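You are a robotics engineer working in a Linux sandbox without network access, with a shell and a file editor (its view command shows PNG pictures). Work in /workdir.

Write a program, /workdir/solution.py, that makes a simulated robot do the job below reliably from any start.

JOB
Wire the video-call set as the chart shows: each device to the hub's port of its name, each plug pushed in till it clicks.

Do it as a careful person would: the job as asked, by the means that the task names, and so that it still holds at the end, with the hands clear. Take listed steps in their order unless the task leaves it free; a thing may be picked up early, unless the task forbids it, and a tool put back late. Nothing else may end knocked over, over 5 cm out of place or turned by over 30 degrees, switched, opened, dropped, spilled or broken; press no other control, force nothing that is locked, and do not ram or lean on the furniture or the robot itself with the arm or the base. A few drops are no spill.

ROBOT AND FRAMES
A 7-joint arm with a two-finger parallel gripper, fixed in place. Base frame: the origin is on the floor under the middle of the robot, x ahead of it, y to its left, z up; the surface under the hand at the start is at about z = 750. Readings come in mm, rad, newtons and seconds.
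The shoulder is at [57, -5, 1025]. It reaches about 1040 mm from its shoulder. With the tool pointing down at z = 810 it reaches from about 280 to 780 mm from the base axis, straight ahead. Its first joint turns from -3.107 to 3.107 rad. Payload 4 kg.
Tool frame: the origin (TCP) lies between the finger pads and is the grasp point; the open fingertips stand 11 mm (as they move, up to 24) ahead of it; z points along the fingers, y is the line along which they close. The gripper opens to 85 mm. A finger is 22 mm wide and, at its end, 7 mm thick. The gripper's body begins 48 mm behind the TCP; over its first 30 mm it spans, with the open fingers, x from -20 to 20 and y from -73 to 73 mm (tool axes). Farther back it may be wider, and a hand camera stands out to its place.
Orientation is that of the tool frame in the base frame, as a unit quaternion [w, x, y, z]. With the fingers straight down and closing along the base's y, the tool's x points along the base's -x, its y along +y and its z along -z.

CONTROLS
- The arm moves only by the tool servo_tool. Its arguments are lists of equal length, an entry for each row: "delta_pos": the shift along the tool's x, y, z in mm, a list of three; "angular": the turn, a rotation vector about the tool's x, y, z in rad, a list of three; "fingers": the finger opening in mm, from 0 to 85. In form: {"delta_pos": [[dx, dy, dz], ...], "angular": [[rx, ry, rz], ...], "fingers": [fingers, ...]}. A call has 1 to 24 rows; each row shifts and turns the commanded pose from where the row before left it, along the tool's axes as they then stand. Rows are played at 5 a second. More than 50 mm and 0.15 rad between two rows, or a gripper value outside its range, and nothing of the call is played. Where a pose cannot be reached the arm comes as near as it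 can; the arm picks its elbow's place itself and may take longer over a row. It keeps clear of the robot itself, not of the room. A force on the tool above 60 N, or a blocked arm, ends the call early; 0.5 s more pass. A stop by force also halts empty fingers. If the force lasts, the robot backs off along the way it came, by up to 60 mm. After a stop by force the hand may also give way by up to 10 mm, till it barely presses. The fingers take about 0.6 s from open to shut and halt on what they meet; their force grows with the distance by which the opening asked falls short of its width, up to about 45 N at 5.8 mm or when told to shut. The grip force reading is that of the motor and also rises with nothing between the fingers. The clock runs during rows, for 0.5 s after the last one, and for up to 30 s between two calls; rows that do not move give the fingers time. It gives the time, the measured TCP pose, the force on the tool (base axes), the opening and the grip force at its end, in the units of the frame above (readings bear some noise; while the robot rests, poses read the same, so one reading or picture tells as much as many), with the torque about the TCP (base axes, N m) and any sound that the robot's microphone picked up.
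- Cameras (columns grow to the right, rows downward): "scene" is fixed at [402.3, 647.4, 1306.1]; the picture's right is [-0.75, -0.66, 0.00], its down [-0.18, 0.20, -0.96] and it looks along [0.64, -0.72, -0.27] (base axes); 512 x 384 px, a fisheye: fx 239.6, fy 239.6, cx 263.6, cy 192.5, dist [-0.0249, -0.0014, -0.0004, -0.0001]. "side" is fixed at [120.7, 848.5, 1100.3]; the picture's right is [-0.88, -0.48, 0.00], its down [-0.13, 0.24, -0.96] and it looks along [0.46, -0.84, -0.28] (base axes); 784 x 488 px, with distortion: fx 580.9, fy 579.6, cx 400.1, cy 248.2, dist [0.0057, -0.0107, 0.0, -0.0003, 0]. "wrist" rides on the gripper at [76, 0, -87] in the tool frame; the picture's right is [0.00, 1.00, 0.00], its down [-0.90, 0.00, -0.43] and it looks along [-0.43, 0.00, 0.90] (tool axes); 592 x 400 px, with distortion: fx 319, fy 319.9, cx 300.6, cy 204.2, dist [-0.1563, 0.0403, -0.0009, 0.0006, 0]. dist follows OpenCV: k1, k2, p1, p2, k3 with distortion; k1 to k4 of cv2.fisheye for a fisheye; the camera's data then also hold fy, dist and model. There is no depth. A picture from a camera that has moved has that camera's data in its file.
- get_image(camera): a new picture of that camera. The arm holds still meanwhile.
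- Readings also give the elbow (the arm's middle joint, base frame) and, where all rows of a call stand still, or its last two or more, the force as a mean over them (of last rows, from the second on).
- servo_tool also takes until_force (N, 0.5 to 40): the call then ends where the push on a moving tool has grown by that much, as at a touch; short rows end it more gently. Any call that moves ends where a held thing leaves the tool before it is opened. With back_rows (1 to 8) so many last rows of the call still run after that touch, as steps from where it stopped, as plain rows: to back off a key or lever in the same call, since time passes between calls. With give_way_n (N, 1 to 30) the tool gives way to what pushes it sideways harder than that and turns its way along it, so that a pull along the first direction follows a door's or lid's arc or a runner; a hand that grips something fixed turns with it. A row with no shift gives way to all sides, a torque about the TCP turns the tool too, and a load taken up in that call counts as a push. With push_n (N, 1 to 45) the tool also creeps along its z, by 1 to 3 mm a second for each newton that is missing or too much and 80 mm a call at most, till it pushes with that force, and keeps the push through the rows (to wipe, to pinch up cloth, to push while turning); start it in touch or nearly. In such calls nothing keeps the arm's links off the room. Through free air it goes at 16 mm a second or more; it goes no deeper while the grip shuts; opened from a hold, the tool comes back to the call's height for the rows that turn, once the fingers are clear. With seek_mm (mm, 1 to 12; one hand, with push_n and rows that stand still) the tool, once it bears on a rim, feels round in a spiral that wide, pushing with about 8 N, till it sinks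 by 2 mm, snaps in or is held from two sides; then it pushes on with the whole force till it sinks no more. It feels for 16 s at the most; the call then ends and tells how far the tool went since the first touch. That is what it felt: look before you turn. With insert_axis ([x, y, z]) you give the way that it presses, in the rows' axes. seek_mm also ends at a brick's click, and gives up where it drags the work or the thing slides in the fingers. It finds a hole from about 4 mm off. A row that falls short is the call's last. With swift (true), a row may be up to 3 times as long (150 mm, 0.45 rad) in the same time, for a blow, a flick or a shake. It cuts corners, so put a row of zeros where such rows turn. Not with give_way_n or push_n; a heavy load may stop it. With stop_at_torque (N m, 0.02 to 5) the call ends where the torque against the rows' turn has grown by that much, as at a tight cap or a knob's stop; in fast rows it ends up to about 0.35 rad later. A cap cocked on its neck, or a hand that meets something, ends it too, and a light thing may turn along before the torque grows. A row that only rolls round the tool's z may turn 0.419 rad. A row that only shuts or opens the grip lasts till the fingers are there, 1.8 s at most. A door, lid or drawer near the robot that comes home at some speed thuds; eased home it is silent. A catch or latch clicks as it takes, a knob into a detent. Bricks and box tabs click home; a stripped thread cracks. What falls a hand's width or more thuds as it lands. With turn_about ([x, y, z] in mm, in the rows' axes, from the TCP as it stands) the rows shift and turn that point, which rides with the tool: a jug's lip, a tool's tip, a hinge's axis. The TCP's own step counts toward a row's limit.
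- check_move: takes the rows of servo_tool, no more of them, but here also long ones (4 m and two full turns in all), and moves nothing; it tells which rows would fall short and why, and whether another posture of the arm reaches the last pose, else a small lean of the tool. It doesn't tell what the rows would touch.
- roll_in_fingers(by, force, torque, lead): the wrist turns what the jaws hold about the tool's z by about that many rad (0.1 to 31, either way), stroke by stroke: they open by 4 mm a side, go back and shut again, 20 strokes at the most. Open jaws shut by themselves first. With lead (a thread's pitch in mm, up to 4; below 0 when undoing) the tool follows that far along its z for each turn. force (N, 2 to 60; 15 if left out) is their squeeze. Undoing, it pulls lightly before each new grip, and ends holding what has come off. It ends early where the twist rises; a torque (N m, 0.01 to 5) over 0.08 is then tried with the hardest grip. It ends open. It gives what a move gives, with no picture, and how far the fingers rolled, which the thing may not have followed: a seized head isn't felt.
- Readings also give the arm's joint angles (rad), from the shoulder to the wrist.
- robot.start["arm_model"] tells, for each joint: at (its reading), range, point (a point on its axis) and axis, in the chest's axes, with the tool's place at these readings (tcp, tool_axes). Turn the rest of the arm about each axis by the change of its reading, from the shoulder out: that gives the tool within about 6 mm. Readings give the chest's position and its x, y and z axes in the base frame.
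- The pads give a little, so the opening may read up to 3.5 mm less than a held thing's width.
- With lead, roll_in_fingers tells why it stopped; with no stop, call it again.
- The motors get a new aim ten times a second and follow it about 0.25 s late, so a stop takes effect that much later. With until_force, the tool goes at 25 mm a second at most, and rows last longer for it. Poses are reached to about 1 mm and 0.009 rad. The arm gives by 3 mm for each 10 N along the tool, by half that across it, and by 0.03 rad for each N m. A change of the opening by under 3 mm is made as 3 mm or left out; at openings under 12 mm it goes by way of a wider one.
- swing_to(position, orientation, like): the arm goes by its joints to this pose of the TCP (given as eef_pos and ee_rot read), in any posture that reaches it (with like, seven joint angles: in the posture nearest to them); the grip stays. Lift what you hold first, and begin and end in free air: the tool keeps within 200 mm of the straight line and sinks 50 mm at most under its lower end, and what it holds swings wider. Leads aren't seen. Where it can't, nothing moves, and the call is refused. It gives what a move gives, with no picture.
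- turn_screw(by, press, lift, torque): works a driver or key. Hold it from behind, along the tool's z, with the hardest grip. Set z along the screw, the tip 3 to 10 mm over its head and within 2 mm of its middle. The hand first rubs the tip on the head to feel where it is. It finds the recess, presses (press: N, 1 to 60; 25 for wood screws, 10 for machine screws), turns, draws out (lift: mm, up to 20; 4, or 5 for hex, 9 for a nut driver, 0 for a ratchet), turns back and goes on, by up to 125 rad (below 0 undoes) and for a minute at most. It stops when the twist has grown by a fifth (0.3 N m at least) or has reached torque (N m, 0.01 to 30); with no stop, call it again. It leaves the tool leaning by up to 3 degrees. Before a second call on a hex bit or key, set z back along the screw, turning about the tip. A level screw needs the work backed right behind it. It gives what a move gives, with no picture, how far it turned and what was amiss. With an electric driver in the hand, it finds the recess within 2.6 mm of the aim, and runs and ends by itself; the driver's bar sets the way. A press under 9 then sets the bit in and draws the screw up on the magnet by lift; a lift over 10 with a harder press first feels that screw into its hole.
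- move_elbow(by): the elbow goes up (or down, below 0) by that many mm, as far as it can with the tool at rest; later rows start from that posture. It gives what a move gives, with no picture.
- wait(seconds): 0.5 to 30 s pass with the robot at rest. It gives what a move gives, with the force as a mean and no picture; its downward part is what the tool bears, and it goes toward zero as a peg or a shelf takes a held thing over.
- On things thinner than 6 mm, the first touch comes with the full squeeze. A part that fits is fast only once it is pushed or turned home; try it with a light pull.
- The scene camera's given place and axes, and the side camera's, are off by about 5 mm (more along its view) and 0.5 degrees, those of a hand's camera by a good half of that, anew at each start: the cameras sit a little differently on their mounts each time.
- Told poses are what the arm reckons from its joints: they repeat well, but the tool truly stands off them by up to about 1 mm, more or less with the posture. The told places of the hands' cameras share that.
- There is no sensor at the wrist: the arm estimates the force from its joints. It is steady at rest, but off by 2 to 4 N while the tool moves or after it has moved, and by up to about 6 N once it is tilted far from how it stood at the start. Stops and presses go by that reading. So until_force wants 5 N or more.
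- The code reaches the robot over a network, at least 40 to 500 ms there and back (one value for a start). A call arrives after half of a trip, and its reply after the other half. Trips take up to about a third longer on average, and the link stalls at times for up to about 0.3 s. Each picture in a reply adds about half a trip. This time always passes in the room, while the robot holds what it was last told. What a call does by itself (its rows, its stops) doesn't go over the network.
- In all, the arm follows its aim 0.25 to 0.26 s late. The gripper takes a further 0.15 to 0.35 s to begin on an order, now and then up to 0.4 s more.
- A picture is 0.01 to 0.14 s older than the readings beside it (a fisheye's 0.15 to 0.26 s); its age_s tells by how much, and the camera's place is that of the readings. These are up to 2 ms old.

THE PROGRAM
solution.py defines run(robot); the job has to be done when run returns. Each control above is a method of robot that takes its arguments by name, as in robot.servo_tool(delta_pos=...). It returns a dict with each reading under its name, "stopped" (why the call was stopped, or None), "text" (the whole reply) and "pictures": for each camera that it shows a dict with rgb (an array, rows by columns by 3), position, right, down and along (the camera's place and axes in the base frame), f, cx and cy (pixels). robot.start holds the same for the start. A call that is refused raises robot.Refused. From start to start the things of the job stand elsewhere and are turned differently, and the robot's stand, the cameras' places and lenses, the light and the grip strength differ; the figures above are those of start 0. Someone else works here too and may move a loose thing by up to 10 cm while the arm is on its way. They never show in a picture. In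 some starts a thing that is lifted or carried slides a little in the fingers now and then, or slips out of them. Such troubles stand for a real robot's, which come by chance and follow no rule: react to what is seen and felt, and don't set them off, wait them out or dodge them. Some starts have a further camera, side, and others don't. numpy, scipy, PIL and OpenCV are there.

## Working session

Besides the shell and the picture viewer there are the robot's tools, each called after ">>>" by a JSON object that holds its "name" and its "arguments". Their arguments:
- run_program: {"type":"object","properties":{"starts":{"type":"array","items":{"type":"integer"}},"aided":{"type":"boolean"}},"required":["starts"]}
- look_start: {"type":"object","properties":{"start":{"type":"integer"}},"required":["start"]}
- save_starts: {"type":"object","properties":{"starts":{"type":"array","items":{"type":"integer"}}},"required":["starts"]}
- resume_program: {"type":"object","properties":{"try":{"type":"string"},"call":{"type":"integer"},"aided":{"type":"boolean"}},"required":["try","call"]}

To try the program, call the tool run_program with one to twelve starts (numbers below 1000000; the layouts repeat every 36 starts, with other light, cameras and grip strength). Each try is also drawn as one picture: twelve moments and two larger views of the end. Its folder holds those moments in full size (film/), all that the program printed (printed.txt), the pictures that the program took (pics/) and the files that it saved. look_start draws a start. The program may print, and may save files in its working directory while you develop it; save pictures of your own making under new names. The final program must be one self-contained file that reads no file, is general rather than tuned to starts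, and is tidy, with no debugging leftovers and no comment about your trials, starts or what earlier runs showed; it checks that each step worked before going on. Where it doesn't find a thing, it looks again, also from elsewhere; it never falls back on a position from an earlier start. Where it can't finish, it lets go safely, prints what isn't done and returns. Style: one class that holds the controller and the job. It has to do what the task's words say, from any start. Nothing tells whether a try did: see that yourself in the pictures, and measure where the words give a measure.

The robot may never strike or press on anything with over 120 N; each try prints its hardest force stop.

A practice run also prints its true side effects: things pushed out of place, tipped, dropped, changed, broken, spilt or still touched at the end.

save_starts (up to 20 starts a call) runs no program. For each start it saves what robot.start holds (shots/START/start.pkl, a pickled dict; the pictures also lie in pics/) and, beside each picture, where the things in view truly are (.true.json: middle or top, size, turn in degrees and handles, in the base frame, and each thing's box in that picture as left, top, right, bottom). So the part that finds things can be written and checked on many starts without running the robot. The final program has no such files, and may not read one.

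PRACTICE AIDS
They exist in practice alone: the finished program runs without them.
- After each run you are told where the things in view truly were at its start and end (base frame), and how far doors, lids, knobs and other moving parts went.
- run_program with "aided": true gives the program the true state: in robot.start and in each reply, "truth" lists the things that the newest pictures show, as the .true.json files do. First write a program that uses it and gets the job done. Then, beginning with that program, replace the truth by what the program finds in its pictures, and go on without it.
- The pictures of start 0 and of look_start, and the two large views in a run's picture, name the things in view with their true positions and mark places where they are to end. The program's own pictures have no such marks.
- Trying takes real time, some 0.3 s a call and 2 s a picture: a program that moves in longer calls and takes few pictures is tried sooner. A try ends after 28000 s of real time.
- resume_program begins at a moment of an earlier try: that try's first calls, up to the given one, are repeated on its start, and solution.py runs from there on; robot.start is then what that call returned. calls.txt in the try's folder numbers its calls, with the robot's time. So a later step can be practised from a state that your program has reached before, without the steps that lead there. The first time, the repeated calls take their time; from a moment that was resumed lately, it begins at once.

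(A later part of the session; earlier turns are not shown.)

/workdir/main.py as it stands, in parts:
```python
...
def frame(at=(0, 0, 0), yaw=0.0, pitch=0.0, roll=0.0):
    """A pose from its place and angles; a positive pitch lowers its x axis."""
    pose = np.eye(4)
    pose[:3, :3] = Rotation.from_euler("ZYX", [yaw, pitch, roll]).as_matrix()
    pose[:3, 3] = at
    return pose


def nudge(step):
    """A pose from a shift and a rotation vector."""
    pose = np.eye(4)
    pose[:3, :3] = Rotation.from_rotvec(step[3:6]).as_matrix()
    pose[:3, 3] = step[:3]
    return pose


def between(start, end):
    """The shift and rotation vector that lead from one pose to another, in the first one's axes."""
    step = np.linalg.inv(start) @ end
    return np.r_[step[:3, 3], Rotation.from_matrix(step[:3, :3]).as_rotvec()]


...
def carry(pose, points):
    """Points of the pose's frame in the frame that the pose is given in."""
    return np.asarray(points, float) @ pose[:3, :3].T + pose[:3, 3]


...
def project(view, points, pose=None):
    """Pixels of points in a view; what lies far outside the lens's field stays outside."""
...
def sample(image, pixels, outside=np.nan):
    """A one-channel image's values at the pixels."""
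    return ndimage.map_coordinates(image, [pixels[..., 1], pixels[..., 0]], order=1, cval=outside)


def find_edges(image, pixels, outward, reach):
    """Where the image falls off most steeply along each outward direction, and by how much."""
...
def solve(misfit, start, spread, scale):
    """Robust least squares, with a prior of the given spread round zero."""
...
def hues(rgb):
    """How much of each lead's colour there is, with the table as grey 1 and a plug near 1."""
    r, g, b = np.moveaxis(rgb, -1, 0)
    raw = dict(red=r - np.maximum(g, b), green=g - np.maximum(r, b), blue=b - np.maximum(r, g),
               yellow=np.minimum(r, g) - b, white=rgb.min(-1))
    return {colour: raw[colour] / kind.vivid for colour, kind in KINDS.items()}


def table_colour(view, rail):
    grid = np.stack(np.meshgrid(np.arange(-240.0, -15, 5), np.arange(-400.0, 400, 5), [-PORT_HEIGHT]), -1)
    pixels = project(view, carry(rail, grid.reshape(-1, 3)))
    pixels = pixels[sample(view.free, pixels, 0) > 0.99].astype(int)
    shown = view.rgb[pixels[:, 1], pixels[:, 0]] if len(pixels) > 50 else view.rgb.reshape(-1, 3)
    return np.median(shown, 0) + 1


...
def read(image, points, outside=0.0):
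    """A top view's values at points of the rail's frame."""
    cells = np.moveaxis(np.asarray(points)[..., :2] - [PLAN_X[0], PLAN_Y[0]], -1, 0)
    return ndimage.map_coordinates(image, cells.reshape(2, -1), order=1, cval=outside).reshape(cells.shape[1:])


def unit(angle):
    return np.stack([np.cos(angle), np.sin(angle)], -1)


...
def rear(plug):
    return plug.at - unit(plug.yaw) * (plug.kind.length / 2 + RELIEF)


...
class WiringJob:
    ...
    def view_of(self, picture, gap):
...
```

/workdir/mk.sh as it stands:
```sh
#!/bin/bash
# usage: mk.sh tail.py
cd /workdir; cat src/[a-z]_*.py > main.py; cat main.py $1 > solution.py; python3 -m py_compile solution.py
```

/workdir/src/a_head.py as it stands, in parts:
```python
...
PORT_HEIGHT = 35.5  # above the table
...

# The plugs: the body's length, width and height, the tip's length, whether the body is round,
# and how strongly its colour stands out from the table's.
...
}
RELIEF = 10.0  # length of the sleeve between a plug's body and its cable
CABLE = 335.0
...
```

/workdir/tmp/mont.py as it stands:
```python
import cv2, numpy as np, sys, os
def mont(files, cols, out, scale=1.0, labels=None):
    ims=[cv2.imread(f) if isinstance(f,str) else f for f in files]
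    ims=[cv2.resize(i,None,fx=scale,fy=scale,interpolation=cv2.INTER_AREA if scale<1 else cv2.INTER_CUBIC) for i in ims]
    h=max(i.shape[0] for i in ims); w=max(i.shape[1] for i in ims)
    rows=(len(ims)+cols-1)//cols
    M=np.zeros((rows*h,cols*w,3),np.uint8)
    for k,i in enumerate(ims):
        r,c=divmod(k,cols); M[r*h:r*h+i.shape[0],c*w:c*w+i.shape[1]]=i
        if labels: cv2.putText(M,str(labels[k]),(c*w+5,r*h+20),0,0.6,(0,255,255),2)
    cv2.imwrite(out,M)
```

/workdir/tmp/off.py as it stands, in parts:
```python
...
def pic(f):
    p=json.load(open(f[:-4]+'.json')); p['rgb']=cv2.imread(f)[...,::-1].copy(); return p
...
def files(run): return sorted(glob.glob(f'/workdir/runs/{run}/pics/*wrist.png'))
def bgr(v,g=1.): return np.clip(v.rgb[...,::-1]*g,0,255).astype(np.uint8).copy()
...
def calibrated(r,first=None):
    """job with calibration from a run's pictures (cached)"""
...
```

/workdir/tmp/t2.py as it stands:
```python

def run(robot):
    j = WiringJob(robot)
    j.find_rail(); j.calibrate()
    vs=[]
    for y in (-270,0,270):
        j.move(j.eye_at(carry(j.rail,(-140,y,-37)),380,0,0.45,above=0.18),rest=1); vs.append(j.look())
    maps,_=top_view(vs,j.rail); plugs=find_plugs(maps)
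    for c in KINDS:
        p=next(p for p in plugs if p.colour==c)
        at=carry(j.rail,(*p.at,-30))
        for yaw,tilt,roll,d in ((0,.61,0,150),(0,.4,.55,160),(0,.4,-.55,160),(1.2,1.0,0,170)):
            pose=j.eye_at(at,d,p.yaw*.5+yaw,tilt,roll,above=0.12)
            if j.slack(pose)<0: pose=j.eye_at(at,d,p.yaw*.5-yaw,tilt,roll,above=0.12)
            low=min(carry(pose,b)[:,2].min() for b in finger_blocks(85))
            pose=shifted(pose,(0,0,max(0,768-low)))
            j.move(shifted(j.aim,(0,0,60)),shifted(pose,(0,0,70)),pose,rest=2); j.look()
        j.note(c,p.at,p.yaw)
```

View /workdir/tmp/a.png

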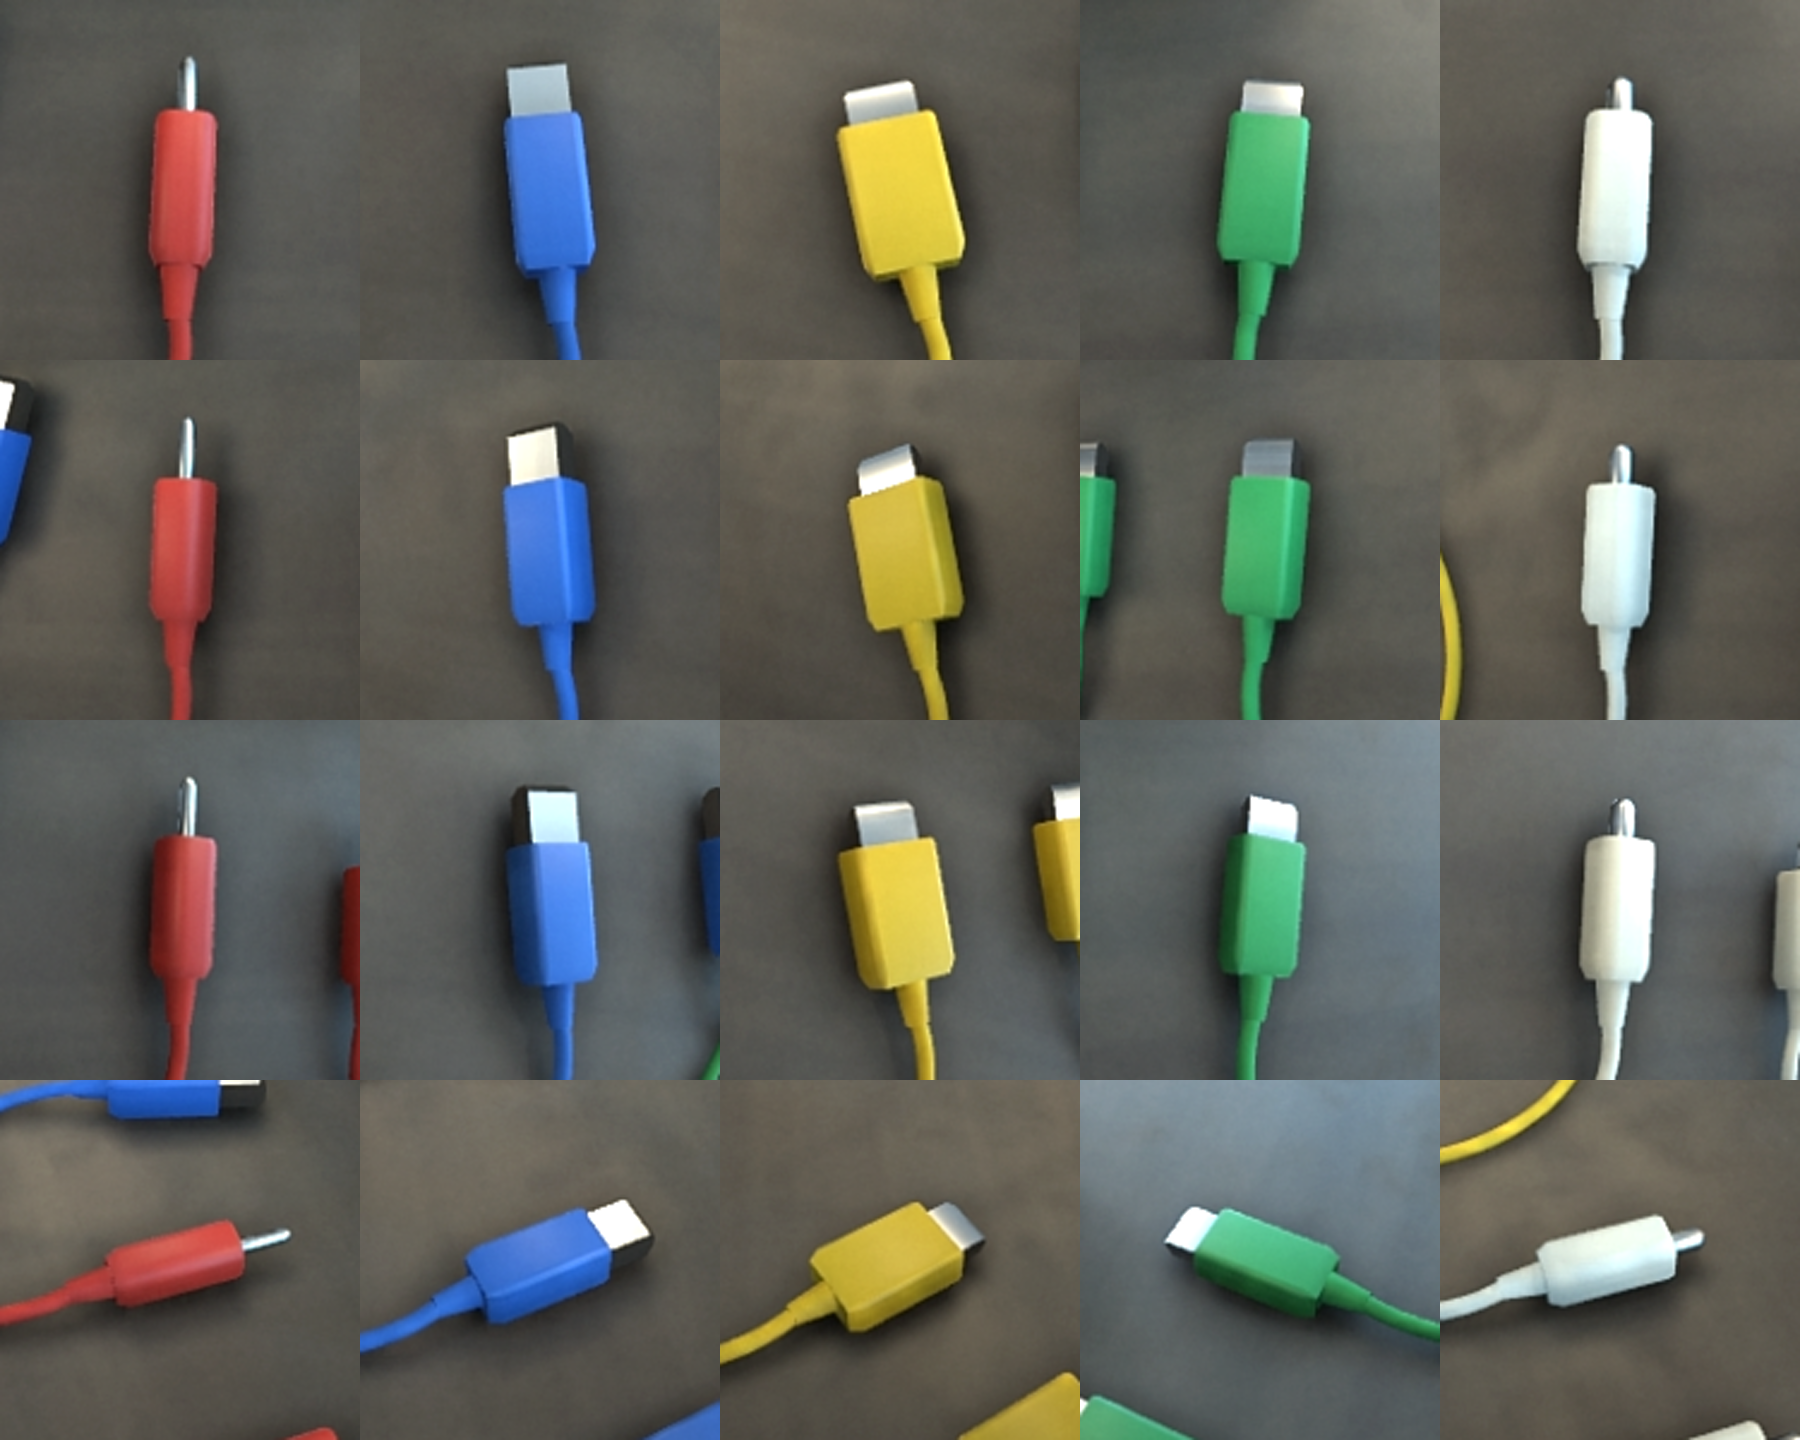

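```bash
cd /workdir && python3 - <<'E'
s=open('src/a_head.py').read()
a=s.index("# The plugs:");b=s.index("RELIEF =")
s=s[:a]+'''# The plugs: the body's length, width, height and corner radius, the tip's length, and how strongly
# the colour stands out from the table's.
KINDS = {
    "red": Record(length=30.0, width=12.0, height=12.0, corner=3.5, tip=14.0, vivid=1.1),
    "blue": Record(length=30.0, width=15.0, height=13.0, corner=1.5, tip=13.0, vivid=1.1),
    "yellow": Record(length=30.0, width=20.0, height=11.0, corner=1.5, tip=9.0, vivid=1.3),
    "green": Record(length=30.0, width=16.0, height=10.0, corner=1.5, tip=9.0, vivid=0.57),
    "white": Record(length=30.0, width=13.0, height=13.0, corner=3.5, tip=10.0, vivid=1.55),
}
'''+s[b:]
open('src/a_head.py','w').write(s)
E
cat > src/e_plug.py <<'E'

# ------------------------------------------------------------------------ seeing a plug close by
def plug_corners(kind):
    """The corners of a plug's body, which has rounded long edges and tapers at its rear."""
    quarter = np.radians([0, 30, 60, 90])
    ring = np.concatenate([(np.array([kind.width, kind.height]) / 2 - kind.corner
                            + kind.corner * unit(quarter)) * signs
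                           for signs in ((1, 1), (1, -1), (-1, 1), (-1, -1))])
    half = kind.length / 2
    return np.concatenate([np.c_[np.full(len(ring), x), ring * scale] for x, scale in
                           ((half, 0.94), (half - 0.7, 1.0), (3 - half, 1.0), (-half, 0.8))])


def plug_edges(view, image, kind, pose, reach):
    """Points on a plug's outline (its frame), their outward directions and the pixels found."""
    corners = plug_corners(kind)
    pixels = project(view, carry(pose, corners))
    hull = cv2.convexHull(pixels.astype(np.float32), returnPoints=False)[:, 0]
    points, normals = [], []
    for a, b in zip(hull, np.roll(hull, -1)):
        side = pixels[b] - pixels[a]
        count = int(np.linalg.norm(side) / 2.5)
        normal = side[::-1] * [1, -1] / (np.linalg.norm(side) + 1e-9)
        normal *= np.sign(normal @ (pixels[a] - pixels.mean(0)))
        points += [corners[a] + (corners[b] - corners[a]) * (k + 0.5) / count for k in range(count)]
        normals += [normal] * count
    points, normals = np.reshape(points, (-1, 3)), np.reshape(normals, (-1, 2))
    pixels = project(view, carry(pose, points))
    offset, slope = find_edges(image, pixels, normals, reach)
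    pixels = pixels + normals * offset[:, None]
    inside, outside = (sample(image, pixels + way * normals, 0.0) for way in (-3.0, 3.0))
    keep = (slope > 0.04) & (inside > 0.3) & (outside < 0.6 * inside)
    return Record(points=points[keep], normal=normals[keep], pixels=pixels[keep], of=len(points))


def fit_plug(views, colour, pose, spread, reaches=(9, 5, 3, 2)):
    """A plug's pose as the views show it, and the share of its outline that agrees in each."""
    images = [view.hues[colour] for view in views]

    def misfits(step):
        return [np.sum((project(view, carry(pose @ nudge(step), edges.points)) - edges.pixels)
                       * edges.normal, 1) for view, edges in zip(views, found)]

    step = np.zeros(6)
    for reach in reaches:
        found = [plug_edges(view, image, KINDS[colour], pose @ nudge(step), reach)
                 for view, image in zip(views, images)]
        step = solve(lambda s: np.concatenate(misfits(s)), step, np.asarray(spread), reach / 3)
    shares = [np.sum(np.abs(misfit) < 1.2) / max(edges.of, 1) for misfit, edges in zip(misfits(step), found)]
    return pose @ nudge(step), shares
E
./mk.sh tmp/t2.py
cat > tmp/x.py <<'E'
from off import *
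r='014_start25';j=calibrated(r)
fs=files(r)[-20:]
P=dict(red=(-89,-56,-.03),blue=(-113,-201,.2345),yellow=(-85.5,397.5,.4936),green=(-74.5,-352.5,-.2045),white=(-144.5,219,-.06))
ims=[]
import copy
for k,c in enumerate(KINDS):
    vs=[j.view_of(pic(f),85) for f in fs[4*k:4*k+4]]
    for v in vs: v.hues=hues(v.rgb/table_colour(v,j.rail))
    K=KINDS[c]
    p0=j.rail@frame((*P[c][:2],K.height/2-PORT_HEIGHT),P[c][2])
    sp=[4,4,2,.1,.1,.15]
    p,sh=fit_plug(vs,c,p0,sp)
    print(c,between(p0,p),np.round(sh,2),p[:3,3])
    for sub in ([0],[1,2],[0,1],[0,2]):
        q,sh=fit_plug([vs[i] for i in sub],c,p0,sp if len(sub)>1 else [4,4,.01,.001,.001,.15]); print('   ',sub,between(p,q),np.round(sh,2))
    # dims
    E=[plug_edges(v,v.hues[c],K,p,2) for v in vs]
    def mis(s):
        out=[]
        for i,(v,e) in enumerate(zip(vs,E)):
            pts=e.points*(1+s[6:9]/[K.length,K.width,K.height])
            cor=(np.abs(e.points[:,1])<K.width/2-.02)&(np.abs(e.points[:,2])<K.height/2-.02)&(e.points[:,0]>-12)&(e.points[:,0]<14)
            out.append(np.sum((project(v,carry(p@nudge(s[:6]),pts))+s[9+2*i:11+2*i]-e.pixels)*e.normal,1))
        return np.concatenate(out)
    s=solve(mis,np.zeros(17),np.r_[2,2,2,.1,.1,.1,2,2,2,[1]*8],.5);print('   dims',s[6:9],np.median(abs(mis(s))),s[9:])
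    for v,e in zip(vs,E):
        u,w=project(v,p[:3,3]).astype(int)
        im=cv2.resize(bgr(v,1.1)[w-60:w+60,u-60:u+60],None,fx=3,fy=3,interpolation=cv2.INTER_CUBIC)
        T=lambda q:np.round((q-[u-60,w-60]+.5)*3-.5).astype(np.int32)
        cv2.polylines(im,[cv2.convexHull(T(project(v,carry(p,plug_corners(K)))))],True,(255,0,255),1)
        cv2.circle(im,tuple(T(project(v,carry(p,(15+K.tip,0,0))))),2,(0,0,255),-1)
        for q in T(e.pixels): cv2.circle(im,tuple(q),1,(0,0,0),-1)
        ims.append(im)
ims=[ims[4*k+i] for i in (0,1,3) for k in range(5)]
mont(ims,5,'/workdir/tmp/a.png',1)
E
cd tmp && python3 x.py
```

```text
red [-1.998 -0.132 -0.494 -0.039  0.004 -0.027] [0.92 0.76 0.81 0.94] [620.054 -56.446 755.828]
    [0] [-0.214  0.064  0.496  0.039 -0.003  0.001] [0.92]
    [1, 2] [ 0.464 -0.241 -0.333  0.182 -0.004  0.002] [0.93 0.94]
    [0, 1] [ 0.305  0.209 -1.024  0.128 -0.011  0.001] [0.92 0.93]
    [0, 2] [ 0.306  0.005 -0.026 -0.015  0.015 -0.004] [0.92 0.91]
   dims [ 0.087  0.049 -1.006] 0.08795579436290249 [ 0.122  0.164  0.868  0.431  0.627 -1.02  -0.691 -0.207]
blue [-2.717 -1.631  0.011 -0.101 -0.    -0.022] [0.73 0.62 0.95 0.88] [ 595.404 -203.529  756.666]
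    [0] [-0.8    0.564  0.047  0.101  0.001  0.003] [0.9]
    [1, 2] [-0.018 -0.47  -0.53   0.158  0.007  0.   ] [0.93 0.95]
    [0, 1] [ 0.016  0.568 -1.937  0.081  0.017  0.005] [0.92 0.93]
    [0, 2] [-0.075  0.269  0.826  0.047  0.012 -0.001] [0.73 0.95]
   dims [ 0.249  0.678 -1.652] 0.10655924626682467 [ 0.195  1.03   1.167 -0.07   0.876 -0.216  0.584 -0.705]
yellow [-2.731  0.933 -1.305  0.023  0.014 -0.034] [0.86 0.92 0.75 0.34] [623.903 396.646 755.033]
    [0] [-0.344 -0.074  1.302 -0.023 -0.014  0.007] [0.88]
    [1, 2] [ 0.269 -0.029 -0.279 -0.012  0.    -0.003] [0.81 0.88]
    [0, 1] [-0.153 -0.273  0.29  -0.074 -0.034 -0.   ] [0.86 0.94]
    [0, 2] [ 0.538 -0.238 -0.569  0.014 -0.002  0.003] [0.88 0.92]
   dims [ 0.091  0.296 -1.216] 0.1439434844984848 [ 1.079 -0.633  0.741  0.538  0.512 -1.134 -1.731 -0.075]
green [-1.305 -0.365  0.06   0.002  0.004  0.011] [0.76 0.93 0.93 0.89] [ 634.421 -353.005  755.046]
    [0] [-0.786  0.026 -0.063 -0.002 -0.004 -0.002] [0.88]
    [1, 2] [-0.03  -0.065 -0.095  0.163 -0.     0.003] [0.92 0.93]
    [0, 1] [-0.203  0.192 -0.486  0.049  0.019  0.006] [0.91 0.92]
    [0, 2] [-0.134 -0.004 -0.248 -0.005  0.019 -0.004] [0.85 0.93]
   dims [-0.014  0.181 -0.93 ] 0.12818788667644432 [-0.164  0.926 -0.281 -0.08   0.002 -0.058 -0.612 -0.592]
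white [-2.837  1.347 -1.241 -0.026 -0.001 -0.025] [0.87 0.88 0.8  0.91] [564.534 220.288 755.894]
    [0] [-0.072  0.055  1.243  0.026  0.002  0.003] [0.85]
    [1, 2] [ 0.237 -0.14  -0.129  0.101  0.001 -0.   ] [0.84 0.8 ]
    [0, 1] [-0.141  0.15  -0.501  0.043  0.001  0.002] [0.77 0.89]
    [0, 2] [0.48  0.088 0.243 0.021 0.005 0.002] [0.87 0.89]
   dims [ 0.148  0.153 -0.806] 0.1016282093771819 [ 0.231 -0.683  0.625  0.966  0.581 -0.89  -0.82   0.43 ]
```

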